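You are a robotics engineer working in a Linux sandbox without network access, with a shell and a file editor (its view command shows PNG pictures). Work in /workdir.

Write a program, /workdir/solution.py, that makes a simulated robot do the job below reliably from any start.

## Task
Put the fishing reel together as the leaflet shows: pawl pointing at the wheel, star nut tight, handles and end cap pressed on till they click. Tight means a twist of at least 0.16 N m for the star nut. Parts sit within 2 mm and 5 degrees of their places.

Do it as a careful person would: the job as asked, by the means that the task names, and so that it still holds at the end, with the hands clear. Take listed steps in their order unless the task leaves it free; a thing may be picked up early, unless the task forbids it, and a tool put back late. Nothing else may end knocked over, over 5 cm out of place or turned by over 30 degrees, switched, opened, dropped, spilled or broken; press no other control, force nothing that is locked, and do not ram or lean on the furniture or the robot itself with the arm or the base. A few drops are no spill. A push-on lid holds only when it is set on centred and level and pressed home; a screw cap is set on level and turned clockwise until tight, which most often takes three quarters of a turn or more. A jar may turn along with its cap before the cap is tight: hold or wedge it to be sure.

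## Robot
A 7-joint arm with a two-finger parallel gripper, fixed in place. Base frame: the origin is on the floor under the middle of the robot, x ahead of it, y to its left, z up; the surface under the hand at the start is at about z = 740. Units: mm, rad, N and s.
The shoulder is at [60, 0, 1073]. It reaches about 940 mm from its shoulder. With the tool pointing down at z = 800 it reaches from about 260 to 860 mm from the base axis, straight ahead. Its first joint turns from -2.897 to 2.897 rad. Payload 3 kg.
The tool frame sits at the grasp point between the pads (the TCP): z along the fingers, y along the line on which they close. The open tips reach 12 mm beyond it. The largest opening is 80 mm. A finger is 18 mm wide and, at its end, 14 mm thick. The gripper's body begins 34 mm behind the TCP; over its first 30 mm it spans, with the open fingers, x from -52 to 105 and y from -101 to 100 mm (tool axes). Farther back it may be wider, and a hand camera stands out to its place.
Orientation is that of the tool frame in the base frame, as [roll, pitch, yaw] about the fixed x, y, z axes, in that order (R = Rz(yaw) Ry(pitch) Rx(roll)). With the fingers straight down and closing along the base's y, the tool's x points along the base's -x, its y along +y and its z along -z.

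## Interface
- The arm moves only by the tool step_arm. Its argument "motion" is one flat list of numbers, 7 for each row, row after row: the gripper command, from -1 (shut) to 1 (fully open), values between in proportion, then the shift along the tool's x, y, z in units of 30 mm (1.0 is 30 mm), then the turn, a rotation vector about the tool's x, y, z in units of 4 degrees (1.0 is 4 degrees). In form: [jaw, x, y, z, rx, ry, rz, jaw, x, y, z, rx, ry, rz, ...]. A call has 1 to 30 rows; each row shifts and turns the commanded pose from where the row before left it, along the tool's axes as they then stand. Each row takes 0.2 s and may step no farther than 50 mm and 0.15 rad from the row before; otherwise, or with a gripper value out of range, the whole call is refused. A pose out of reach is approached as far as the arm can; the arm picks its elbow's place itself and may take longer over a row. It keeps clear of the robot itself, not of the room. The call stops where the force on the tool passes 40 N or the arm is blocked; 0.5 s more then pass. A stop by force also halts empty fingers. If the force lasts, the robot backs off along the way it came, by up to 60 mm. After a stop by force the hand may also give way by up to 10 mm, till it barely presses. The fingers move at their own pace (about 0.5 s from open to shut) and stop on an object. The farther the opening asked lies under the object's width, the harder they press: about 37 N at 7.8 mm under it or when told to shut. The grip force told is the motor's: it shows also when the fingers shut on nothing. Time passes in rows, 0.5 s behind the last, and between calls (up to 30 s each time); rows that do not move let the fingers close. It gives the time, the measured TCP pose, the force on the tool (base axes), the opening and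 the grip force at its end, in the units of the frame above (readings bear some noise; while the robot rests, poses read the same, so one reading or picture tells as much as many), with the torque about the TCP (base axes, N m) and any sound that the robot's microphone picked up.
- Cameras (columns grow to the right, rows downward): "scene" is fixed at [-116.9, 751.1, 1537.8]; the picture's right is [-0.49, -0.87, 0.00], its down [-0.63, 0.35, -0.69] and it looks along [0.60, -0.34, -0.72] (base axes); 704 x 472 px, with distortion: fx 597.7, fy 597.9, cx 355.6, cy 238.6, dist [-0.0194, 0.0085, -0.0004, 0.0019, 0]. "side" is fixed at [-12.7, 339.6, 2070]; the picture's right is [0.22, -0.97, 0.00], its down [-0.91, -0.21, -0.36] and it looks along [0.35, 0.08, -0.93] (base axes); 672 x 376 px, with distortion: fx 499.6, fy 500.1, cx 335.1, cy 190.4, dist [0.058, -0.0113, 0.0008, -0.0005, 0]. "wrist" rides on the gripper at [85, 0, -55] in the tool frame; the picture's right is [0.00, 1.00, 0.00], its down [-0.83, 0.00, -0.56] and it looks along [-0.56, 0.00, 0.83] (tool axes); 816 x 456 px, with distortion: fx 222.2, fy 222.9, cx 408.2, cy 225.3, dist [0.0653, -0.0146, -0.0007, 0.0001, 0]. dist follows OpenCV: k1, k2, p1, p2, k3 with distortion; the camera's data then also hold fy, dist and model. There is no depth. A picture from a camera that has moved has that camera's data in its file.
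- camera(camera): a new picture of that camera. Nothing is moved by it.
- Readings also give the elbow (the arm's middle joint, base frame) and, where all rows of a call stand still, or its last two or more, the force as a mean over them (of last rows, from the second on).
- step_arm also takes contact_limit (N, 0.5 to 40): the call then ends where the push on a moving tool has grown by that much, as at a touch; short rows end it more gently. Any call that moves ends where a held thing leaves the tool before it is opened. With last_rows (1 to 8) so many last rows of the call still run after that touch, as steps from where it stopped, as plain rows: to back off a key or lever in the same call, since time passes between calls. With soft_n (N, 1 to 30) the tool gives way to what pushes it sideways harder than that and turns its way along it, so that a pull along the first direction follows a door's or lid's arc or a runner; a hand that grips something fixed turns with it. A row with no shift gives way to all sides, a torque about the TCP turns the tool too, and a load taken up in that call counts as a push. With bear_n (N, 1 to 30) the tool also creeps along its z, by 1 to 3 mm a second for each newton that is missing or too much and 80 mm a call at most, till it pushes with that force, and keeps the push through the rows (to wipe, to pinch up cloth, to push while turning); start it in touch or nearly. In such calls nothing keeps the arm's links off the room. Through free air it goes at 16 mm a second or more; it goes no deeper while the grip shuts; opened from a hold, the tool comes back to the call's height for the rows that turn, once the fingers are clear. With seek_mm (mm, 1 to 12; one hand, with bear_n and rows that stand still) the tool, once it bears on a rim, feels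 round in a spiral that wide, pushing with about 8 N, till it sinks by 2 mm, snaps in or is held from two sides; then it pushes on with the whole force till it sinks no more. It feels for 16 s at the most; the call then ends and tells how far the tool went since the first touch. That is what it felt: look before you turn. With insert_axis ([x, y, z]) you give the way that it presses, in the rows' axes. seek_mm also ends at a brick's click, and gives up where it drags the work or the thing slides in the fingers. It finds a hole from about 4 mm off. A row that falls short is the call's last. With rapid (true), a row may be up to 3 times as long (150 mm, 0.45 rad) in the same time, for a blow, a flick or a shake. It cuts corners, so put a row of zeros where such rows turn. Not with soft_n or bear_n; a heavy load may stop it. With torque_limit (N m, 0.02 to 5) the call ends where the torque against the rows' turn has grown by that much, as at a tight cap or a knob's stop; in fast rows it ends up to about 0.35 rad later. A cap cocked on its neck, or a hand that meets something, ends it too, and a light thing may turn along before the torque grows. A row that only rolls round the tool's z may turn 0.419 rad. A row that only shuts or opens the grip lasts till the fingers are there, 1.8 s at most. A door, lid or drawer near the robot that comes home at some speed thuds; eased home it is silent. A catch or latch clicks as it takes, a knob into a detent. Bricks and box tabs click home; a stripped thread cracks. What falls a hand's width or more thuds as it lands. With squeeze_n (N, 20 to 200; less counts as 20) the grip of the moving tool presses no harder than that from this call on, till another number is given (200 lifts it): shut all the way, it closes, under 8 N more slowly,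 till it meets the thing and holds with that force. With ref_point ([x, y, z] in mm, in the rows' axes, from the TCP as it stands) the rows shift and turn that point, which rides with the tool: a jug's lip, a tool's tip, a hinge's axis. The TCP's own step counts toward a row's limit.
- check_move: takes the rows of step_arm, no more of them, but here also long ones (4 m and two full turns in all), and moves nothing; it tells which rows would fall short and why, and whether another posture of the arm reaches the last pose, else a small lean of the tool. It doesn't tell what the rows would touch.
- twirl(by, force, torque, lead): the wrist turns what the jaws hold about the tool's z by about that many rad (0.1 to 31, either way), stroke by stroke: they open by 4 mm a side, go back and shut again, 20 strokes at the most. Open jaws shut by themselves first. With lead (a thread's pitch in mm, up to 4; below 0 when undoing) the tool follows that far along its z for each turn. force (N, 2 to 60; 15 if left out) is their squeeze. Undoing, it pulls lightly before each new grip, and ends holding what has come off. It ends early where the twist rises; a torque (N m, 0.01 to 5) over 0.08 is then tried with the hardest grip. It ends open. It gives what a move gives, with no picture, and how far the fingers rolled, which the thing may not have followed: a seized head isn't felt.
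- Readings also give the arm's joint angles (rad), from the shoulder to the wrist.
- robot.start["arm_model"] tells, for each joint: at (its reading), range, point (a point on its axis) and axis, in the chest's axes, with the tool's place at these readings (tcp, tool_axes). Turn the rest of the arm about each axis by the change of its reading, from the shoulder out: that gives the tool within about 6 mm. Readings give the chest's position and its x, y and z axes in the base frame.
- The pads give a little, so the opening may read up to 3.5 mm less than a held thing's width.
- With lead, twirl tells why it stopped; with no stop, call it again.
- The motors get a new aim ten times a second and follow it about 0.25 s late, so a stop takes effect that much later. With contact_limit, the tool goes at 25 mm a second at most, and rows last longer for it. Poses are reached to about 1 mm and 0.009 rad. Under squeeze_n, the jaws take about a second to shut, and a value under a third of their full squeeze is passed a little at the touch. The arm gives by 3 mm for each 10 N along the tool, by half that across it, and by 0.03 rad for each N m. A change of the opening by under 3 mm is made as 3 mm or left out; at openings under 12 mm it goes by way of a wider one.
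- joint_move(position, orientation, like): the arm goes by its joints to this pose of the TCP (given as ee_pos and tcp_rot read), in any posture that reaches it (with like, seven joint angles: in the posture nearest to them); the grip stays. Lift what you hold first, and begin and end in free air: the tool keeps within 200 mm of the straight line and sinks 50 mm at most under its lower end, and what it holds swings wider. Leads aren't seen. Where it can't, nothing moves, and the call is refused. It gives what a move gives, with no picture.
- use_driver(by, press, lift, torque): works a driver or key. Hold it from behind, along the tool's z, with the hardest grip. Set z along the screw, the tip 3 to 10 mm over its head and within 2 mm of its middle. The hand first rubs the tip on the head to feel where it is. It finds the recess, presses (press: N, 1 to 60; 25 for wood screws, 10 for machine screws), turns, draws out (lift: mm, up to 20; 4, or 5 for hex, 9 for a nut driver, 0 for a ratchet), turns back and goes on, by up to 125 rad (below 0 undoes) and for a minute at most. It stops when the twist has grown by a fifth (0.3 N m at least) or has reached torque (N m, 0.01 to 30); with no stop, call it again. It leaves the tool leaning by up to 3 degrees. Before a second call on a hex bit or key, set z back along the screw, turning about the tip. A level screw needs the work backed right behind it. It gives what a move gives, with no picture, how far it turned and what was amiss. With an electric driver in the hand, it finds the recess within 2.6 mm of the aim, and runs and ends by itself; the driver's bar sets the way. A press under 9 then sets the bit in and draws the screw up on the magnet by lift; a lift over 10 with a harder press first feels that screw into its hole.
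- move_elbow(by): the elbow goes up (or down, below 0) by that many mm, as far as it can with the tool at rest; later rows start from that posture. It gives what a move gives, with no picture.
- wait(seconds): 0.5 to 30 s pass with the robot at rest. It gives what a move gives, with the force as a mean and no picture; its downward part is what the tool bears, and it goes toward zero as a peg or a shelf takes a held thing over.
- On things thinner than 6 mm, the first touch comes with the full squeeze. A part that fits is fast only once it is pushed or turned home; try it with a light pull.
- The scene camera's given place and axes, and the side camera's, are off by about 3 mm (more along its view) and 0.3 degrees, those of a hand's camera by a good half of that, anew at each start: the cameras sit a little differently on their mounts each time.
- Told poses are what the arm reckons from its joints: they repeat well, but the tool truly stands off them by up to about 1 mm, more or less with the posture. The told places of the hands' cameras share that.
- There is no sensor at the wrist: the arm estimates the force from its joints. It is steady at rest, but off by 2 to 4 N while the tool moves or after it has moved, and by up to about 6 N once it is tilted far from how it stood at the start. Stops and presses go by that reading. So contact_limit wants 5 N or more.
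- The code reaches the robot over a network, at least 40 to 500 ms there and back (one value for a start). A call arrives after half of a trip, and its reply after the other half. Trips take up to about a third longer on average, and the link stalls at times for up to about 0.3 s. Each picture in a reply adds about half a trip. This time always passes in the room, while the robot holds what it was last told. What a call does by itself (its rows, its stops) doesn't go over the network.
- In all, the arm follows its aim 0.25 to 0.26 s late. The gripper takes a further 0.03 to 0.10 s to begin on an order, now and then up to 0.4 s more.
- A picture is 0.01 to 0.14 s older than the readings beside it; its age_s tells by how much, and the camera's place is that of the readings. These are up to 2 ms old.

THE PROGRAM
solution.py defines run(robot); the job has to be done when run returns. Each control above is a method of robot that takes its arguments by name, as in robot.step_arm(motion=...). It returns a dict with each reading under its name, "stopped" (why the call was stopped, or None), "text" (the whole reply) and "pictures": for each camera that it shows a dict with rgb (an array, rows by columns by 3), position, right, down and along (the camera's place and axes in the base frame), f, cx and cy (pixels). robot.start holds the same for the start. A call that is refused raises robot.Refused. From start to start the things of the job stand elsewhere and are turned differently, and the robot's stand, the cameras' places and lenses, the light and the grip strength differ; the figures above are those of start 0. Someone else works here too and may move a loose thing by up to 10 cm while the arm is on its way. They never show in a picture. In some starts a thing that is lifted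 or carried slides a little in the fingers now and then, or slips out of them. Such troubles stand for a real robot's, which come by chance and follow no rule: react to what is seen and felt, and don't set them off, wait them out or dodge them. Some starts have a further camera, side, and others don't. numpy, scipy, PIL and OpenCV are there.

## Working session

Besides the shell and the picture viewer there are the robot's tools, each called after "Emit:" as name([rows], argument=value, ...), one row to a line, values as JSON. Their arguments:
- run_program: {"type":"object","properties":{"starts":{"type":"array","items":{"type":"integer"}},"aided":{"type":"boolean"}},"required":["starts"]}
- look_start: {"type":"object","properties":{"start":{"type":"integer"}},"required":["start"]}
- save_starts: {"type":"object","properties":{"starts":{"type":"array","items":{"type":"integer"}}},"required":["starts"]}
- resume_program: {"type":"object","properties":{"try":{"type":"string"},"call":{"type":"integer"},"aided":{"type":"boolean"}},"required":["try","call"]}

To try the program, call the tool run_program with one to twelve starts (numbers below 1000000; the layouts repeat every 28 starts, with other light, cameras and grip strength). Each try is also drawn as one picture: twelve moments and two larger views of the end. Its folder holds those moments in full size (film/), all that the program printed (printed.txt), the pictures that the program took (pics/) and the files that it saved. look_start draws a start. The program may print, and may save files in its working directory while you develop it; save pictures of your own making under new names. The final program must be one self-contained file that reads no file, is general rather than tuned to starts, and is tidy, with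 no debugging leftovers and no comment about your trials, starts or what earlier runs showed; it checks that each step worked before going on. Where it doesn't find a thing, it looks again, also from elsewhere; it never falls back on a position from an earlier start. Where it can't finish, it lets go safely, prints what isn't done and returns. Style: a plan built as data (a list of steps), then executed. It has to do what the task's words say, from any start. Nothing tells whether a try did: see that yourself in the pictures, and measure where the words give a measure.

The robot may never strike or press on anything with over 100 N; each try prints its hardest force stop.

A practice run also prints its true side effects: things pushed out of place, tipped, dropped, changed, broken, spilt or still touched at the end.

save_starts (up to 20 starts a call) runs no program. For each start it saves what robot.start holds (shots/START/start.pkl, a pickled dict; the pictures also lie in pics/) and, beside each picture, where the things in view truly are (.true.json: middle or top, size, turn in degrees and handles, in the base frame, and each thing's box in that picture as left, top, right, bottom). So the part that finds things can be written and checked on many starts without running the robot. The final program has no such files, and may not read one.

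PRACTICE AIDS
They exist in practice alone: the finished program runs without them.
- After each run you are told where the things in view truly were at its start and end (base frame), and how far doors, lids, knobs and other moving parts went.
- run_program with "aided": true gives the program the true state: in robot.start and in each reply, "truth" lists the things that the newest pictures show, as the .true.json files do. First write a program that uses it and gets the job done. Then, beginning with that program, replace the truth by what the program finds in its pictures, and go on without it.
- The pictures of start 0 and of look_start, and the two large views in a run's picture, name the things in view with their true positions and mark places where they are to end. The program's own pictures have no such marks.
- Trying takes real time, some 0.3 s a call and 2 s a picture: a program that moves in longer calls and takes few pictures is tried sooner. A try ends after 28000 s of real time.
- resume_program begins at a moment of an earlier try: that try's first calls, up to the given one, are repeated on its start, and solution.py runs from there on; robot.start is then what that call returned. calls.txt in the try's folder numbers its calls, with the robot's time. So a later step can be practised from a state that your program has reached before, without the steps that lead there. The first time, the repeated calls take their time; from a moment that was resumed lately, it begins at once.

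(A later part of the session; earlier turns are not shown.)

```bash
cd /workdir; cat src/f_moves.py; cat dev/ed.py dev/build.sh dev/lg.sh; cat dev/t41.py dev/t42.py
```

```text
# ---------------------------------------------------------------- planning moves

HOVER = 55.0        # the height over a grasp from which the part is measured
ASTRIDE = 15.0      # the opening with which the fingertips pass down the spindle
PALM_ROOM = 31.0    # how far the grasp point may go below the spindle's top


class Planner:
    """Chooses poses and ways for the hand that are in reach and clear of the things."""

    def __init__(self, arm, bench):
        self.arm, self.bench = arm, bench

    def route(self, goal):
        """Up, across at the lowest clear height, and down; None if there is no such way."""
        arm, start, cloud = self.arm, self.arm.pose, self.bench.cloud()
        for height in np.arange(max(start[2], goal[2]), TABLE_TOP + 420, 20):
            first, last = lifted(start, height - start[2]), lifted(goal, height - goal[2])
            for detour in (0, 120):
                via = (first + last) / 2 - np.r_[detour * towards_yaw(heading(first + last)), 0, 0]
                path = [first, *between(first, via, 18, 7), *between(via, last, 18, 7)]
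                if all(arm.stretch(pose) < arm.FULL_STRETCH + 8 and self.bench.clearance(pose, arm.opening, cloud, arm.load) > 12
                       for pose in path):
                    return [first, first, via, last, last, goal]
        return None

    def travel(self, goal):
        route = self.route(goal)
        if route is None:
            raise Setback('there is no clear way')
        self.arm.follow(route)

    def strain(self, pose):
        """The cost of an arm that is nearly stretched out or much folded."""
        stretch = self.arm.stretch(pose)
        return np.inf if stretch > self.arm.FULL_STRETCH else max(0, stretch - 645) / 15 + max(0, 440 - stretch) / 25

    def effort(self, pose):
        change = np.abs(pose - self.arm.pose)
        return self.strain(pose) + abs(pose[3] - heading(pose)) / 90 + change[3] / 120 + change[4] / 40

    def choose(self, options, rate):
        """The best pose in reach, or None. options: (cost, pose); rate gives a pose's further cost and its last form."""
        rated = []
        for cost, pose in sorted(((cost + self.effort(pose), pose) for cost, pose in options), key=lambda option: option[0]):
            if cost == np.inf or (len(rated) > 20 and cost > min(total for total, _ in rated) + 2):
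                break
            further, pose = rate(pose)
            if further < np.inf:
                rated.append((cost + further, pose))
        for _, pose in sorted(rated, key=lambda option: option[0])[:12]:
            route = self.route(lifted(pose, HOVER))
            if route and self.arm.can_follow([*route, pose]):
                return pose
        return None

    @staticmethod
    def tightness(gap):
        return max(0, 12 - gap) / 2.5 if gap > 1.5 else np.inf

    def roomiest(self, options, opening, cloud, floor):
        return self.choose(options, lambda pose: (self.tightness(self.bench.clearance(pose, opening, cloud, floor=floor)), pose))

    def grasp(self, kind, thing, for_mounting):
        """The tool's pose for taking a part: so that it can be mounted, or else just so that it can be shifted."""
        bench, axis, lean = self.bench, thing.pose[:3, 2], lean_of(thing.pose)
        spot, opening = apply(thing.pose, UP * kind.hold), kind.width + PLAY
        on_head = lean > 172
        if kind.is_on_edge(thing) or (on_head and for_mounting):
            return None
        if lean > 8 and not on_head:
            yaws = heading(axis) + np.array([0, 180])
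        else:
            yaws = thing.yaw + np.arange(0, 360, kind.grip_period if for_mounting else min(kind.grip_period, 180))
        options = []
        for yaw in self.arm.yaws_at(spot, yaws):
            along = lean * np.cos(np.radians(yaw - heading(axis)))
            least, best, most = kind.tilts if for_mounting else (along - 44, along + 28 * on_head, along + 32)
            options += [(abs(tilt - best) / 10, np.r_[spot, yaw, tilt - along])
                        for tilt in {best, *np.arange(most, least - 1, -4)} if -50 < tilt - along < 40]
        others, cloud = bench.things(thing), bench.cloud(thing)
        tip = level(lattice(-11, 11, kind.width / 2 - 2, opening / 2 + 16, 2.75).reshape(-1, 2), 12)
        core = apply(thing.pose, np.outer(np.arange(0.125, kind.height, 0.25), UP))

        def rate(pose):
            tips = apply(tool_frame(pose), np.r_[tip, tip * [1, -1, 1]])
            rise = max(0, np.max(ground_height(tips[:, :2], others) + 1.5 - tips[:, 2]))
            pose = lifted(pose, rise)
            gripped = apply(np.linalg.inv(tool_frame(pose)), core)
            overlap = 0.25 * np.sum((np.abs(gripped[:, 0]) < 9) & (gripped[:, 2] < 12 + 1.5 * (rise > 1.5)))
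            if overlap < 2.75:
                return np.inf, pose
            gap = bench.clearance(pose, opening, cloud, floor=kind.middle(thing)[2] + 2)
            hidden = bench.hides(lifted(pose, HOVER), core[-1])
            return rise / 3 + max(0, 6 - overlap) / 1.5 + 3 * hidden + self.tightness(gap), pose
        return self.choose(options, rate)

    def upright_tilt(self):
        axis = self.arm.load.pose[:3, 2]
        return heading([-axis[2], -axis[0]])

    def holding_at(self, foot, yaw):
        """The tool's pose that holds the load upright with its foot at a spot."""
        return tool_pose(self.arm.load.place, foot, yaw, self.upright_tilt())

    def load_yaw(self):
        """The upright load's yaw less the tool's."""
        return heading((tool_frame(self.holding_at(np.zeros(3), 0)) @ self.arm.load.pose)[:, 0])

    def lowest(self, step, pose):
        """A pose over the step's post, raised to where the palm keeps off the spindle's top."""
        return lifted(pose, max(0, self.bench.post(step)[2] - PALM_ROOM - pose[2])) if step.post == 'spindle' else pose

    def mounting(self, step):
        """The tool's pose at the end of setting the load on its post."""
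        bench, cloud, seat = self.bench, self.bench.cloud(), self.bench.seat(step)
        yaws = np.arange(0, 360, 10)
        if step.facing is not None:
            yaws = bench.base.yaw + step.facing - self.load_yaw() + np.arange(0, 360, step.part.period)
        options = [(0, self.lowest(step, self.holding_at(seat, yaw))) for yaw in self.arm.yaws_at(seat, yaws)]
        return self.roomiest(options, step.part.width + PLAY, cloud, seat[2] + 6)

    def tips_at(self, spot, tilts):
        """The ways of putting the fingertips' lowest edge on a spot."""
        return [(abs(tilt) / 8, tool_pose([9 * np.sign(tilt), 0, 12], spot, yaw, tilt))
                for tilt in tilts for yaw in self.arm.yaws_at(spot, np.arange(0, 360, 10))]

    def pressing(self, step, height):
        """The tool's pose with the fingertips at this height on the axis of the step's post."""
        options = self.tips_at(np.r_[self.bench.post(step)[:2], height], (0, 28, -47))
        return self.roomiest(options, self.arm.opening, self.bench.cloud(step), height + 0.5)

    def viewing(self, spot):
        """A pose of the tool from which a spot is seen from close by."""
        bench, cloud = self.bench, self.bench.cloud()
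        options = [(height / 40 + abs(tilt) / 15, np.r_[spot + UP * height, yaw, tilt]) for height in (45, 75, 110, 150)
                   for tilt in (0, -25, 25) for yaw in self.arm.yaws_at(spot, np.arange(0, 360, 30))]
        return self.choose(options, lambda pose: (
            8 * bench.hides(pose, spot + 5 * towards_yaw(pose[3] + 180)) + self.tightness(bench.clearance(pose, self.arm.opening, cloud) - 8), pose))

    def dragging(self, kind, thing):
        """The shut fingertips' pose on top of a hemmed-in part, and the way along which it is drawn into the open."""
        bench, cloud = self.bench, self.bench.cloud(thing)
        top = np.r_[kind.middle(thing)[:2], thing.heights[1]]
        beside = cloud[cloud[:, 2] > thing.heights[0] + 3]
        least = min(2, kind.shape.gap(thing.pose, beside) - 0.5)
        ways = np.array([length * towards_yaw(yaw) for yaw in range(0, 360, 15) for length in (30, 60) if all(
            kind.shape.gap(frame(gone * towards_yaw(yaw)) @ thing.pose, beside) > least for gone in range(5, length + 1, 5))])
        for way in ways[np.argsort(-bench.room(top + ways, thing))][:6] if len(ways) else ():
            swept = np.concatenate([cloud - way * share for share in (0, 0.33, 0.67, 1)])
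            pose = self.roomiest(self.tips_at(top, range(-35, 22, 7)), 0, swept, top[2] - 1)
            if pose is not None and self.arm.stretch(pose + np.r_[way, 0, 0]) < self.arm.FULL_STRETCH:
                return pose, way
        return None

    def tipping(self, kind, thing):
        """The tool's poses for taking a part that stands on its side by its faces, and for setting it on the rack's edge
        so far out that it tips flat."""
        arm, bench, cloud = self.arm, self.bench, self.bench.cloud(thing)
        bottom, top = thing.heights
        spot = np.r_[kind.middle(thing)[:2], top + 6]
        options = [(abs(tilt) / 10, np.r_[spot, yaw, tilt]) for tilt in (0, -20, 20)
                   for yaw in arm.yaws_at(spot, heading(thing.pose[:3, 2]) + np.array([90, 270]))]
        grasp = self.roomiest(options, kind.height + PLAY, cloud, bottom + 2)
        if grasp is None:
            return None
        edges = [(x, y, RACK_TOP + spot[2] - bottom) for x in (-32.5, 32.5) for y in (-68, -25, 25, 68)]
        options = [(0, np.r_[edge, yaw, grasp[4]]) for edge in apply(bench.rack.pose, edges)
                   for yaw in arm.yaws_at(edge, bench.rack.yaw + np.array([90, 270]))]
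        brink = self.roomiest(options, kind.height + 2 * PLAY, cloud, TABLE_TOP + RACK_TOP + 1)
        return None if brink is None else (grasp, brink)

    def parking(self):
        """The tool's pose that lays the load on a free spot, turned so that it is easy to take again."""
        arm, bench, kind, cloud = self.arm, self.bench, self.arm.kind, self.bench.cloud()
        tilt = self.upright_tilt()
        on_side = kind.can_lie and abs(tilt) > 40
        tilt = np.clip(tilt - 90 * np.sign(tilt) * on_side, -45, 30)
        tool = tool_frame([0, 0, 0, 0, tilt])
        laid = tool @ arm.load.pose
        depth = -min(apply(laid, kind.shape.skin)[:, 2].min(), apply(tool, hand_shape(round(arm.width)).skin)[:, 2].min())
        pointing = heading(laid[:, 2] if on_side else laid[:, 0])

        def rate(pose):
            again = np.r_[pose[:3], pose[3] + pointing, kind.tilts[1] - 90 * on_side] if on_side or kind is PAWL else pose
            if len(arm.yaws_at(pose, [again[3] - 10, again[3] + 10])) < 2:
                return np.inf, pose
            gap = min(bench.clearance(each, kind.width + PLAY, cloud, floor=TABLE_TOP + 1) for each in (pose, again))
            return self.tightness(gap) + 2 * self.strain(again), pose
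        return self.choose([(rank / 4, np.r_[spot + UP * depth, yaw, tilt]) for rank, spot in enumerate(bench.free_spots(arm.place)[:30:2])
                            for yaw in arm.yaws_at(spot, range(0, 360, 30))], rate)
import re
B,C,D,E,F,G=['/workdir/src/'+x+'.py' for x in 'b_models c_vision d_arm e_bench f_moves g_job'.split()]
A='/workdir/src/a_head.py'
def sub(f,a,b,n=1):
    s=open(f).read(); assert s.count(a)>=1,(f,a); open(f,'w').write(s.replace(a,b) if n==0 else s.replace(a,b,n))
def method(f,name,new):
    """replace a method (4-space indent) by new text"""
    s=open(f).read(); m=re.search(r'^    def '+name+r'\(.*?(?=^    (def|@|# ----) ?|^\S|\Z)',s,re.S|re.M); assert m,name
    tail=re.search(r'\n*\Z',m.group(0)).group(0)
    open(f,'w').write(s[:m.start()]+(new.strip('\n')+tail if new else '')+s[m.end():])
#!/bin/bash
cd /workdir; cat src/*.py "$@" > solution.py; python3 -m py_compile solution.py && wc -l solution.py
#!/bin/bash
# lg.sh RUN FROMSTEP TOSTEP
awk -v a="$2" -v b="$3" '/ STEP /{s=$5} (s>=a && s<=b) || (a<0 && s==""){print}' /workdir/runs/$1/log.txt | grep -v "${4:-load prior\|took}" | sed 's/stopped in row//; s/step_ //; s/np.float64//; s/  */ /g; s/it sank and bears again, or is held from two sides/SANK/' | cut -c1-${W:-140}
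from lib import *
import re
from multiprocessing import Pool
def job(d):
    out=[]; name=d.split('/')[-1]; R={r['pic']:r for r in recs(name) if r['tag']=='look'}; L=open(d+'/log.txt').read()
    for m in re.finditer(r' p(\d+) \S+ +base \[.*\] \S+ \[(\S+)\] \[(\S+)\]',L):
        p=int(m[1]); r=R[p]
        if r['step']<7: continue
        j,v=replay(name,rec=r)
        if j.arm.pose[4]>=30: continue
        T=[t for t in r['truth'] if 'spool' in t['name']][0]; e0=wrap(j.bench.on_reel(PLAN[3]).yaw-T['yaw'],180)
        if j.arm.load: j.eye.measure_load(v)
        j.eye.refit_reel(v,[j.arm.held] if j.arm.load else [])
        tag='insp' if re.search(rf' p{p} \S+ +inspect',L) else 'load' if j.arm.load else 'look'
        out.append((f"{tag}{r['step']}",name[-10:],p,round(e0,1),round(wrap(j.bench.on_reel(PLAN[3]).yaw-T['yaw'],180),1)))
    return out
with Pool(2) as P: A=sum(P.map(job,[d for g in sys.argv[1].split(',') for d in sorted(glob.glob('/workdir/runs/'+g))]),[])
for k in sorted({a[0] for a in A}):
    e=np.abs([a[4] for a in A if a[0]==k]); print(k,len(e),'median',np.median(e).round(1),'>2:',(e>2).sum(),[f'{a[1]}:{a[2]} {a[3]}>{a[4]}' for a in A if a[0]==k and abs(a[4])>3])
from lib import *
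ims=[]
for a in sys.argv[1:]:
    run,p=a.split(':'); j,v=replay(run,int(p)); j.eye.refit_reel(v,[j.arm.held] if j.arm.load else []); sp=j.bench.on_reel(PLAN[3])
    ims.append(draw(v.p,v,[Thing(marks_shape(),sp.pose),sp],size=450,pad=10))
sheet(ims,3)
```

```bash
cd /workdir; W=170 dev/lg.sh 036_start86 7 11 | head -120; cat dev/debug.py | head -120
```

```text
233 p38 354s STEP 7 star nut on the spindle
234 p38 354s plan grasp [297.1 532.2 753.5 38.9 0. ] (True,)
236 p39 358s measure star nut 0.96 [296.4 533.1 746.5] lean 0 ERR [0.4 0.1 0.5] tilt 0 dyaw 0.0 yaw -7
237 p39 358s plan grasp [296.4 533.1 753.5 38. 0. ] (True,)
246 p39 369s plan mounting [587.4 473.5 869.8 40. -0.1] 
248 p40 373s load [0.92, 0.93] [-0.4 0.2 13.7] [588.2 474. 907.9] lean 0 ERR [ 1.2 1. -0.1] tilt 0 dyaw -0.6 yaw -5
248 p40 373s base [587.6 473.3 740. ] 45.0 [89.9] [90]
252 p40 380s [587.4 474.4 878.7] F [ 2.7 2.1 -0.7] w 42.8 6: TOUCH 
253 p41 380s load [0.83, 0.83] [-0.8 0. 13.8] [588. 474.9 871.4] lean 0 ERR [1. 0.9 0.4] tilt 0 dyaw -0.4 yaw -4
253 p41 380s release [ 0.3 1.6 -15.1]
256 p42 382s base [587.6 473.3 740. ] 45.0 [90.3] [90]
256 p42 382s inspect 0.9 9.5 [587.2 474.2 872. ] lean 1 ERR [0.2 0.2 1. ] tilt 0 dyaw -0.5 yaw -4
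261 p42 439s twirl [586.7 473.6 875.1] F [ 2.7 -1.7 -0.3] w 65.0 12.566
262 p42 493s twirl [587.2 474.1 872.3] F [ 0.6 -2.5 0.1] w 65.0 12.566
263 p42 553s twirl [586.6 473. 870.7] F [ 0.3 -1. -0.3] w 65.0 the twist at the wrist rose to the torque asked for 11.921
265 p43 554s base [587.5 473.5 740. ] 45.0 [85.1] [90]
265 p43 554s inspect 0.91 0.6 [587.1 474.3 863.1] lean 1 ERR [0.1 0.3 0.1] tilt 0 dyaw -0.7 yaw -3
265 p43 554s STEP 8 handle on the right pin
266 p43 554s plan grasp [560.9 138.7 757.5 -92.7 -32.5] (True,)
268 p44 561s measure handle 0.71 [558.2 145.9 751.4] lean 87 ERR [-0.8 0.9 0.4] tilt 88 dyaw -0
269 p44 561s plan grasp [557.8 138.9 757.5 -93.3 -32.5] (True,)
273 p44 568s [558. 138.9 755.2] F [ 1.3 -2.1 -0.1] w 33.0 6: TOUCH 
276 p44 570s plan mounting [623. 428.5 846.7 100. 54.8] 
279 p45 580s load [0.43, 0.69] [14.2 0.2 18.1] [622.7 435.3 878.7] lean 2 ERR [-0.3 3.3 0.7] tilt 1
279 p45 580s base [587.2 473.5 740. ] 44.6 [85.1] [90]
283 p45 585s [623.5 424.5 863. ] F [-0.3 -2.5 -2. ] w 21.4 9: TOUCH 
283 p45 585s seek from [ 0.4 -0.3 0. ]
285 p45 605s [629.3 416.7 853.4] F [ 4.8 -7.3 11.7] w 21.7 
287 p45 607s plan mounting [622. 424.7 846.5 90. 56. ] 
289 p46 609s load [0.29, 0.54] [ 2.6 -1.3 26.6] [623.1 437.5 882. ] lean 28 ERR [0.1 3.5 1. ] tilt 33
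289 p46 609s PRINT handle on the right pin: the part has swung round between the fingers
290 p46 609s plan parking [575. 250. 764.9 60. 28.7] 
293 p46 618s [574.6 249.9 764.9] F [ 0.8 -0.2 -0.8] w 21.6 14: TOUCH 
293 p46 618s release [ -40.8 -173.5 -100.2]
296 p46 620s plan grasp [580.4 258.7 762.8 42.3 30.4] (True,)
298 p47 622s measure handle 0.53 [581.4 257. 755.5] lean 0 ERR [0.4 0. 0.5] tilt 0
299 p47 622s plan grasp [581.4 257. 762.5 45. 30. ] (True,)
305 p47 630s plan mounting [621.9 431.7 847.3 110. 29.9] 
307 p48 635s load [0.59, 0.65] [11.1 -0.6 20.4] [622.7 432. 878.9] lean 1 ERR [-0.3 1. -0.1] tilt 0
307 p48 635s base [587.7 473.8 740. ] 44.9 [85.1] [100]
310 p48 642s [622.9 431.3 850.6] F [ 2.3 -2. 2.5] w 21.3 6: TOUCH 
311 p49 642s load [0.67, 0.69] [10.9 -0.3 20.5] [623.2 431.6 842.9] lean 0 ERR [ 0.2 0.6 -0.1] tilt 1
311 p49 642s release [ 0.7 -0.5 -13.1]
314 p50 644s base [587.2 473.7 740. ] 44.9 [85.1] [102]
314 p50 644s inspect 0.77 -0.4 [624.1 432.9 839.1] lean 0 ERR [0.1 1.9 0.1] tilt 0
315 p50 644s plan pressing [622. 432.2 867. 40. 0. ] 
322 p50 655s [622.9 432.5 865.3] F [ 1.1 -2.5 10.9] w 0.0 
323 p50 656s [624. 432.2 865.2] F [ 1.4 -3.3 13.6] w 0.0 
324 p50 656s [624.3 432.2 865. ] F [ 1.6 -4.1 16.7] w 0.0 
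325 p50 657s [624.6 432.2 864.9] F [ 0.8 -4.8 20.1] w 0.0 
326 p50 658s [624.8 432.2 864.7] F [ 1.2 -5.5 23.4] w 0.0 
327 p50 659s [625. 432.4 864.6] F [ 0.2 -6.2 26.9] w 0.0 
328 p50 660s [625.2 432.5 864.6] F [-0.2 -6.6 28.7] w 0.0 
329 p50 661s pressed -2.4
330 p51 661s base [587.1 473.8 740. ] 45.0 [97.9] [103]
330 p51 661s inspect 0.24 None None
331 p51 661s plan viewing [630.4 441.1 916.5 30. 0. ] 
333 p52 664s base [587.2 473.7 740. ] 45.0 [97.9] [103]
333 p52 664s inspect 0.11 None None
333 p52 664s PRINT handle on the right pin: the part is not on its post
334 p52 664s plan viewing [630.4 441.1 916.5 30. 0. ] 
336 p53 667s base [587.3 473.4 740. ] 45.0 [97.9] [103]
336 p53 667s inspect 0.12 None None
337 p53 667s plan grasp [622.5 432.2 852.6 105. 38. ] (True,)
339 p54 672s measure handle 0.89 [624.6 434.2 838.2] lean 0 ERR [-0.4 2.2 -0.8] tilt 1
340 p54 672s plan grasp [624.6 434.2 845.2 90. 30. ] (True,)
342 p55 677s measure handle 0.83 [625. 434.5 838.2] lean 0 ERR [ 0. 2.5 -0.8] tilt 1
343 p55 677s plan grasp [625. 434.5 845.2 90. 30. ] (True,)
350 p55 686s plan mounting [630.5 440.9 846.3 120. 29.6] 
352 p56 688s load [0.55, 0.55] [10.9 -0.4 18.2] [631.4 440.5 878.9] lean 1 ERR [-0.6 1.5 -0.1] tilt 1
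352 p56 688s base [587.5 473.6 740. ] 45.0 [102.9] [103]
355 p56 695s [632.8 445.9 845.2] F [-0.3 -1.3 1.4] w 22.5 6: TOUCH 
356 p57 695s load [0.51, 0.51] [11. -0.2 18.1] [633.4 445.3 839.5] lean 0 ERR [-0.6 1.3 -0.5] tilt 1
356 p57 695s release [ -0. 0.6 -16.5]
359 p58 698s base [587.6 473.7 740. ] 45.0 [102.9] [102]
359 p58 698s inspect 0.67 1.3 [632.9 445.1 840.8] lean 1 ERR [-0.1 1.1 -0.2] tilt 0
360 p58 698s plan pressing [633.5 444.9 867. 40. 0. ] 
367 p58 710s [634. 445.7 865.8] F [ 2. -1.3 8.8] w 0.0 
368 p58 710s [634.1 446.3 865.7] F [ 0.9 -2.3 12.1] w 0.0 
369 p58 711s [634.1 446.2 865.4] F [ 0.7 -2.3 13.6] w 0.0 
370 p58 712s [635. 445.4 864.8] F [ 2.5 -3.8 16. ] w 0.0 ['heard: snap'] 
371 p58 713s pressed -2.2
372 p59 713s base [587.4 473.9 740. ] 45.0 [98.6] [103]
372 p59 713s inspect 0.56 3.1 [630.4 444. 842.6] lean 3 ERR [-1.6 -1. 3.6] tilt 0
373 p59 713s plan viewing [587.4 473.9 926. 30. 0. ] 
375 p60 716s base [587.7 473.3 740. ] 45.0 [102.5] [103]
384 p60 727s plan viewing [587.7 473.3 926. 30. 0. ] 
386 p61 729s base [587.7 473.4 740. ] 45.0 [90.0] [90]
386 p61 729s STEP 9 handle on the left pin
387 p61 729s plan grasp [465.1 253.7 757.5 -60.9 -32.5] (True,)
389 p62 736s measure handle 0.74 [459. 259.7 751.4] lean 87 ERR [-1. -0.3 0.4] tilt 88 dyaw -0
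390 p62 736s plan grasp [462.5 253.6 757.5 -60.1 -32.5] (True,)
394 p62 743s [462.2 253.7 755.1] F [ 0.9 -1.5 0.3] w 32.5 6: TOUCH 
397 p62 745s plan mounting [545.9 512.4 846.5 -10. 55. ] 
399 p63 751s load [0.52, 0.45] [16.3 0.4 15.8] [550.7 511.6 877.9] lean 1 ERR [-0.3 0.6 0.9] tilt 2
399 p63 751s base [587.6 473.4 740. ] 44.8 [90.0] [90]
403 p64 757s load [0.4, 0.45] [15.9 1. 15.8] [549.5 512.7 840.8] lean 1 ERR [0.5 0.7 0.8] tilt 2
403 p64 757s release [ -0.2 0.9 -15.2]
406 p65 761s base [587.5 472.5 740. ] 44.8 [90.0] [90]
406 p65 761s inspect 0.58 1.5 [549.5 512.1 841. ] lean 0 ERR [0.5 0.1 0. ] tilt 0
407 p65 761s plan pressing [549.3 510.9 867. 40. 0. ] 
413 p65 770s [549.3 511.3 867.6] F [ 1. -1.2 9.5] w 0.0 
414 p65 771s [549.5 512. 867. ] F [-0.5 -0.6 12.4] w 0.0 
415 p65 772s [549.4 512.4 866.6] F [ 0.3 -1. 14.2] w 0.0 
416 p65 773s [549.7 512.4 866.2] F [ 0.1 -0.1 17. ] w 0.0 
417 p65 773s [549.9 512.7 865.9] F [-0.5 -1. 19.1] w 0.0 
418 p65 774s [549.7 513.9 865.5] F [-1.4 -0.3 21.4] w 0.0 ['heard: snap'] 
419 p65 776s pressed -1.5
420 p66 776s base [586.9 473.1 740. ] 45.1 [88.7] [89]
420 p66 776s inspect 0.58 0.5 [549.5 512.8 840. ] lean 1 ERR [-0.5 -0.2 -0. ] tilt 0
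421 p66 776s plan viewing [586.9 473.1 926. 30. 0. ] 
423 p67 778s base [587.1 472.8 740. ] 45.0 [89.1] [89]
423 p67 778s STEP 10 end cap on the spindle
424 p67 778s plan grasp [417.2 397.6 753.6 45. 0. ] (True,)
426 p68 782s measure end cap 0.81 [415.7 397.8 749. ] lean 0 ERR [ 0.7 -0.2 0. ] tilt 0
427 p68 782s plan grasp [415.7 397.8 754.5 45. -0. ] (True,)
433 p68 790s plan mounting [586.9 472.7 885.3 40. -0.1] 
435 p69 794s load [0.66, 0.66] [-0.4 0.5 14.4] [587.1 473.1 910.4] lean 0 ERR [0.1 1.1 0.4] tilt 0
435 p69 794s base [587. 472.9 740. ] 45.0 [89.2] [89]
439 p70 799s load [0.63, 0.64] [-0.4 0.1 14.2] [587.7 473.9 881.3] lean 0 ERR [0.7 0.9 0.3] tilt 0


# ======== development wrapper
import pickle, time, traceback
np.set_printoptions(precision=1, suppress=True, linewidth=200)
_run = run
REC = []
class Spy:
    def __init__(s, r): s.seen = []; s.r, s.start, s.Refused, s.truth, s.n, s.pics, s.clock = r, r.start, r.Refused, [], 0, 0, 0
    def __getattr__(s, name):
        def call(**kw):
            out = getattr(s.r, name)(**kw); s.n += 1
            if name == 'camera':
                s.pics += 1; s.truth = out.get('truth') or []; s.seen += [t for t in s.truth if not any(t['centre'] == u['centre'] for u in s.seen)]
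            if 'clock' in out: s.clock = out['clock']
            if name == 'check_move':
                if 'every row is in reach' not in out['text']: log('  check:', out['text'][:160].replace('\n', ' '))
            elif name != 'camera':
                heard = [l for l in out['text'].split('\n') if l.startswith('heard') or 'out of reach' in l]
                if out['stopped'] or heard or name == 'twirl' or np.linalg.norm(out['contact_force']) > 9:
                    log('  ', name[:5], np.array(out['ee_pos']), 'F', np.array(out['contact_force']), 'w', out['gripper_width'], (out['stopped'] or '').replace("the force on the tool changed by as much as was asked; the commanded pose now lies on the row's line, as far along as the tool got", 'TOUCH').split(';')[0][:110], heard or '', out.get('fingers rolled', ''))
            return out
        return call
def log(*a):
    with open('log.txt', 'a') as f: print(f'{SPY.n:3d} p{SPY.pics} {SPY.clock:.0f}s', *a, file=f)
def versus(kind, thing):
    if thing is None: return 'None'
    key = kind.name.split()[-1]
    c = apply(thing.pose, [6.5 if kind is PAWL else 0, 0, {SPOOL: 47}.get(kind, kind.height) / 2])
    T = [t for t in SPY.truth if t['name'].endswith(key)]
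    out = f'{c} lean {lean_of(thing.pose):.0f}'
    if T:
        t = min(T, key=lambda t: np.linalg.norm(t['centre'] - c))
        out += f" ERR {c - t['centre']} tilt {t['tilt']}"
        if lean_of(thing.pose) > 60: out += f" dyaw {wrap(heading(thing.pose[:3, 2]) - t['yaw'] - 180):.0f}"
        elif kind.period: out += f" dyaw {wrap(thing.yaw - t['yaw'] - 180, kind.period):.1f} yaw {wrap(t['yaw'] + 180 - JOB.bench.base.yaw, kind.period):.0f}"
    return out
def kind_of(thing): return next(k for k in PARTS if k.shape is thing.shape)
def state():
    b, a = JOB.bench, JOB.arm
    P = lambda t: None if t is None else t.pose.copy()
    return dict(pic=SPY.pics, call=SPY.n, base=P(b.base), rack=P(b.rack), leaflet=P(b.leaflet), outline=b.table_outline, loose={k.name: [P(t) for t in v] for k, v in b.loose.items()},
                mounted={PLAN.index(k): v for k, v in b.mounted.items()}, load=a.load and (kind_of(a.load).name, P(a.load)), reading={k: v for k, v in a.reading.items() if k != 'pictures'},
                opening=a.opening, shift=JOB.eye.shift, tone=JOB.eye.table_tone, truth=SPY.truth, step=STEP[0], home=[PLAN.index(k) for k in b.home], fallen=[k.name for k in b.fallen], fits=JOB.eye.base_fits)
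STEP = [None]
def hook(cls, name, after=None, before=None):
    old = getattr(cls, name)
    def new(self, *a, **k):
        if before: before(self, *a)
        out = old(self, *a, **k)
        if after: after(self, out, *a)
        return out
    setattr(cls, name, new)
def rec(tag, **k):
    REC.append(dict(tag=tag, **state(), **k)); pickle.dump(REC, open('rec.pkl', 'wb'))
FITS = []
_fit = fit
def fit(*a, **k):
    out = _fit(*a, **k); FITS.append(out[1]); return out
def _step(s, step): STEP[0] = PLAN.index(step); log('STEP', STEP[0], step); rec('step')
hook(Job, 'perform', before=_step)
hook(Eye, 'look', lambda s, out: rec('look'))
hook(Job, 'survey', lambda s, out: log('survey base', s.bench.base.place, round(s.bench.base.yaw, 1), 'leaflet', apply(np.linalg.inv(s.bench.base.pose), s.bench.leaflet.place), {k.name[-6:]: len(v) for k, v in s.bench.loose.items()}, 'cam', s.eye.shift))
hook(Eye, 'measure', lambda s, out, kind, *a: log('  measure', kind.name, round(out[0], 2), versus(kind, out[1])))
hook(Eye, 'measure_load', lambda s, out, v: log('  load', np.round(FITS[-2:], 2).tolist(), s.arm.load.place, versus(kind_of(s.arm.load), s.arm.held)), lambda s, v: log('  load prior', s.arm.load.place))
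hook(Eye, 'refit_reel', lambda s, out, *a: log('  base', s.bench.base.place, round(s.bench.base.yaw, 1), [float(round(heading(p[:, 0]), 1)) for k, p in s.bench.mounted.items() if k.part is SPOOL], [round(wrap(t['yaw'] - s.bench.base.yaw - 90, 180) + 90) for t in SPY.truth if t['name'].endswith('spool') and s.bench.spool_step]))
hook(Eye, 'inspect', lambda s, out, step, v: log('  inspect', round(FITS[-1], 2), out and round(out.place[2] - 740 - step.seat, 1), versus(step.part, out)))
for _n in ('grasp', 'mounting', 'pressing', 'parking', 'dragging', 'tipping', 'viewing'):
    hook(Planner, _n, lambda s, out, *a, _n=_n: log('  plan', _n, out, a[2:] if _n == 'grasp' else ''))
hook(Job, 'press', lambda s, out, *a: log('  pressed', round(out, 1)))
hook(Arm, 'seek', None, lambda s: log('  seek from', s.held.place - JOB.bench.post(PLAN[STEP[0]])))
hook(Arm, 'grip', None, lambda s, w: s.load and log('  release', s.held.place - JOB.bench.post(PLAN[STEP[0]])))
hook(Job, 'take', lambda s, out, *a: log('  took w', s.arm.width))
hook(Job, 'sight', lambda s, out, kinds, *a: log('  sight', {k.name: [t.place.round().tolist() for t in s.bench.loose[k]] for k in kinds} if len(kinds) == 1 else {k.name[-6:]: [int(min([np.hypot(*(k.middle(t) - u['centre'])[:2]) for u in SPY.seen if u['name'].endswith(k.name[-3:])], default=-1)) for t in s.bench.loose[k]] for k in kinds}))
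def _init(s, out, r):
    global JOB
    JOB = s
hook(Job, '__init__', _init)
_print = print
def print(*a, **k):
    if 'file' not in k: log('PRINT', *a)
    if 'file' in k or len(PRINTS) < 6 or a[0].startswith(('Not done', 'The reel')): _print(*a, **k)
    if 'file' not in k: PRINTS.append(a)
PRINTS = []
def run(robot):
    global SPY
    SPY = Spy(robot); t = time.time()
    try: _run(SPY)
    except Exception: _print(traceback.format_exc()[-900:])
    _print('clock', SPY.clock, 'real', round(time.time() - t), 'cpu', round(time.process_time()))
```

```bash
cd /workdir/dev; export OMP_NUM_THREADS=1; cat lib.py; cd ..; dev/build.sh; cd dev; timeout 550 python3 t41.py '036*'
```

```text
import sys,glob; sys.path.insert(0,'/workdir/dev')
from util import loadpic,save,start,truth,tri,onplane,ortho
import json,pickle,time
exec(''.join(open(f).read() for f in sorted(glob.glob('/workdir/src/*.py'))))
np.set_printoptions(precision=2,suppress=True,linewidth=160)
def toolof(p):
    """tool frame from a wrist picture's told camera"""
    A=np.array([p['right'],p['down'],p['along']]); 
    C=np.array([[0,1,0],[-np.cos(CA),0,-np.sin(CA)],[-np.sin(CA),0,np.cos(CA)]])
    T=np.eye(4); T[:3,:3]=A.T@C; T[:3,3]=np.array(p['position'])-T[:3,:3]@[85,0,-55]; return T
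CA=np.arctan2(.5619,.8272)
def draw(p,view,things,screens=(),k=4,pad=14,size=None):
    px=[view.trace(t,screens)[1] for t in things]; allp=np.concatenate(px)
    if not len(allp): allp=view.project(things[0].place[None])
    c=(allp.min(0)+allp.max(0))/2; h=(allp.max(0)-allp.min(0)).max()/2+pad
    size=size or int(2*h*k); k=size/(2*h)
    M=np.array([[-k,0,size/2+k*c[0]],[0,-k,size/2+k*c[1]]])
    im=cv2.warpAffine(p['rgb'],M,(size,size),flags=cv2.INTER_CUBIC)
    for q in allp@M[:,:2].T+M[:,2]: cv2.circle(im,(int(q[0]*16),int(q[1]*16)),18,(255,0,255),-1,cv2.LINE_AA,4)
    return im
def sheet(ims,cols,name='viz/a.png'):
    ims=list(ims)
    while len(ims)%cols: ims.append(ims[0]*0)
    save('/workdir/'+name,np.vstack([np.hstack(ims[i:i+cols]) for i in range(0,len(ims),cols)]))
_cal={}
def calib(s):
    if s not in _cal:
        st=start(s); p=st['pictures']['wrist']; T=np.eye(4); T[:3,:3]=Rotation.from_euler('xyz',st['tcp_rot']).as_matrix(); T[:3,3]=st['ee_pos']
        v=View(p); G=np.stack(np.meshgrid(*[np.arange(-5.6,5.7,.7)]*3),-1).reshape(-1,3)
        t,q=fit(search(pad_shape(80),[T],G,[v]),[v],(5,5,5,.01,.01,.01)); _cal[s]=v.axes@(T[:3,3]-t.place)
    return _cal[s]
def getview(run,n,opening=80):
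    d=glob.glob(f'/workdir/runs/{run}' if '_' in run else f'/workdir/runs/{run}_*')[0]; s=int(d.split('start')[-1])
    p=loadpic(f'{d}/pics/{n:03d}_wrist.png'); v=View(p,[Thing(hand_shape(opening),toolof(p))],calib(s)); v.p=p; return v
def dataset(run,tags=None):
    """yields (start, meta entry, view, base pose)"""
    for d in sorted(glob.glob(f'/workdir/runs/{run}_*')):
        s=int(d.split('start')[-1]); meta=pickle.load(open(d+'/meta.pkl','rb')); S=[m for m in meta if m['tag']=='S'][0]
        c,sn=np.cos(np.radians(S['yaw'])),np.sin(np.radians(S['yaw'])); R=np.array([[c,-sn],[sn,c]]); pos=R@((R.T@S['S']/10).round()*10)
        files=sorted(glob.glob(d+'/pics/*_wrist.png'))[1:]
        for f,m in zip(files,[m for m in meta if m['tag']!='S']):
            if tags and m['tag'] not in tags: continue
            p=loadpic(f); T=np.eye(4); T[:3,:3]=Rotation.from_euler('xyz',m['rot']).as_matrix(); T[:3,3]=m['ee']; m['T']=T
            v=View(p,[Thing(hand_shape(80),T)],calib(s)); v.p=p
            v.table_tone=tone(s)
            yield s,m,v,frame((*pos,740),S['yaw'])
def tune(build,x0,items,name='',sig=.7,rot=.01):
    x=np.array(x0,float); k=len(x); D=[np.zeros(4) for _ in items]
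    for reach in (3,2.5,2,1.5,1.25,1.25):
        sh=build(x); shs=[build(x+1e-5*e) for e in np.eye(k)]
        H=np.eye(k)*.02; b=(x0-x)*.02; keep=[]; R=[]
        for (pose0,v,scr),d in zip(items,D):
            pose=frame(d[:3])@pose0@frame(yaw=d[3]); X,Tn=sh.edges(pose,v.eye); seen=v.sees(X,[Thing(sh,pose),*scr])
            if seen.sum()<5: keep.append(None); continue
            X,Tn=X[seen],Tn[seen]; px=v.project(X); al=unit(v.project(X+.1*Tn)-px); n=np.c_[-al[:,1],al[:,0]]
            off,cl=nearest_edges(v,px,n,reach); w=cl**2/(1+(off/(.3*reach))**2)
            J=np.zeros((len(X),k))
            for i,s2 in enumerate(shs):
                Y=s2.edges(pose,v.eye)[0]
                if len(Y)==len(seen): J[:,i]=((v.project(Y[seen])-px)*n).sum(1)/1e-5
            K=np.array([((v.project(X+.01*e)-px)*n).sum(1)/.01 for e in np.eye(3)]+[((v.project(X+1e-4*np.cross(pose[:3,2],X-pose[:3,3]))-px)*n).sum(1)/1e-4*np.pi/180]).T
            P=np.diag(1/np.array([sig,sig,sig*.7,rot])**2); A=K.T@(K*w[:,None])+P; Bm=K.T@(J*w[:,None]); g=K.T@(w*off)-P@d
            H+=J.T@(J*w[:,None])-Bm.T@np.linalg.solve(A,Bm); b+=J.T@(w*off)-Bm.T@np.linalg.solve(A,g); keep.append((A,Bm,g)); R.append(off[cl>.35])
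        dx=np.linalg.solve(H,b); x=x+dx
        for d,kk in zip(D,keep):
            if kk: d+=np.linalg.solve(kk[0],kk[2]-kk[1]@dx)
    print(name,x,'res',round(np.median(np.abs(np.concatenate(R))),2),'pose sd',np.std(D,0),np.mean(D,0)); return x
HEIGHT=dict(wheel=10,bearing=8,washer=4,collar=9,pawl=12,nut=13,cap=18,spool=47,handle=31)
def truepose(t):
    k=t['name'].split()[-1]; c=np.array(t['centre'],float)
    if k=='handle': return frame((*c[:2],751.3),t['yaw'],88.5)@frame((0,0,-15.5))
    z=755 if k in('bearing','washer') else 740
    if k=='pawl': return frame((*c[:2],z),t['yaw']-180)@frame((-6.5,0,0))
    return frame((*c[:2],z),t['yaw'])
def nearest_truth(m):
    c=[t for t in m['truth'] if m['tag'] in t['name']]
    return min(c,key=lambda t:np.hypot(*(np.array(t['centre'][:2])-m['ee'][:2]))) if c else None
def tone(s): return View(start(s)['pictures']['wrist']).find_table_tone()

KN={k.name:k for k in PARTS}
class FakeArm(Arm):
    def __init__(s,r):
        s.reading=r['reading']; s.opening=r['opening']; s.shoulder=np.array([60,0,1073.]); s.snapped=False
        s.load=r['load'] and Thing(KN[r['load'][0]].shape,r['load'][1])
    def can_follow(s,poses): return True
    def picture(s): return s.pic
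def replay(run,pic=None,rec=None):
    """job at the moment of that picture, and its view"""
    d=glob.glob(f'/workdir/runs/{run}')[0]
    r=rec or [r for r in pickle.load(open(d+'/rec.pkl','rb')) if r['tag']=='look' and r['pic']==pic][0]
    j=Job.__new__(Job); j.arm=FakeArm(r); b=j.bench=Bench(); j.eye=Eye(j.arm,b); j.planner=Planner(j.arm,b); j.r=r
    if r['base'] is not None:
        b.base,b.rack,b.leaflet=(Thing(k.shape,r[n]) for k,n in ((BASE,'base'),(RACK,'rack'),(LEAFLET,'leaflet')))
    b.table_outline=r['outline']; b.loose={KN[n]:[Thing(KN[n].shape,p) for p in v] for n,v in r['loose'].items()}; b.mounted={PLAN[i]:p for i,p in r['mounted'].items()}
    j.eye.shift,j.eye.table_tone=r['shift'],r['tone']; b.home=[PLAN[i] for i in r.get('home',range(r['step'] or 0))]; b.fallen={KN[n] for n in r.get('fallen',[])}; j.eye.base_fits=r.get('fits',3)
    f=sorted(glob.glob(d+'/pics/*_wrist.png'))[r['pic']]
    j.arm.pic=loadpic(f); v=j.eye.look(); v.p=j.arm.pic; j.step=PLAN[r['step']] if r['step'] is not None else None
    return j,v
def recs(run): return pickle.load(open(glob.glob(f'/workdir/runs/{run}')[0]+'/rec.pkl','rb'))
1704 solution.py
insp10 22 median 0.3 >2: 0 []
insp7 22 median 0.3 >2: 1 ['36_start86:43 0.3>-4.9']
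insp8 18 median 1.5 >2: 7 ['36_start86:50 -17.1>-17.1', '36_start86:51 -18.1>-5.1', '36_start86:52 -5.1>-5.1', '36_start86:53 -5.1>-5.1', '36_start86:59 -0.1>-4.4', '36_start94:47 0.3>-3.5', '36_start96:52 -0.1>-4.1']
insp9 11 median 1.1 >2: 3 []
load10 11 median 0.3 >2: 0 []
load7 11 median 0.2 >2: 0 []
load8 2 median 7.6 >2: 1 ['36_start86:48 -15.3>-15.1']
look8 12 median 0.4 >2: 0 []
look9 11 median 0.3 >2: 0 []
```

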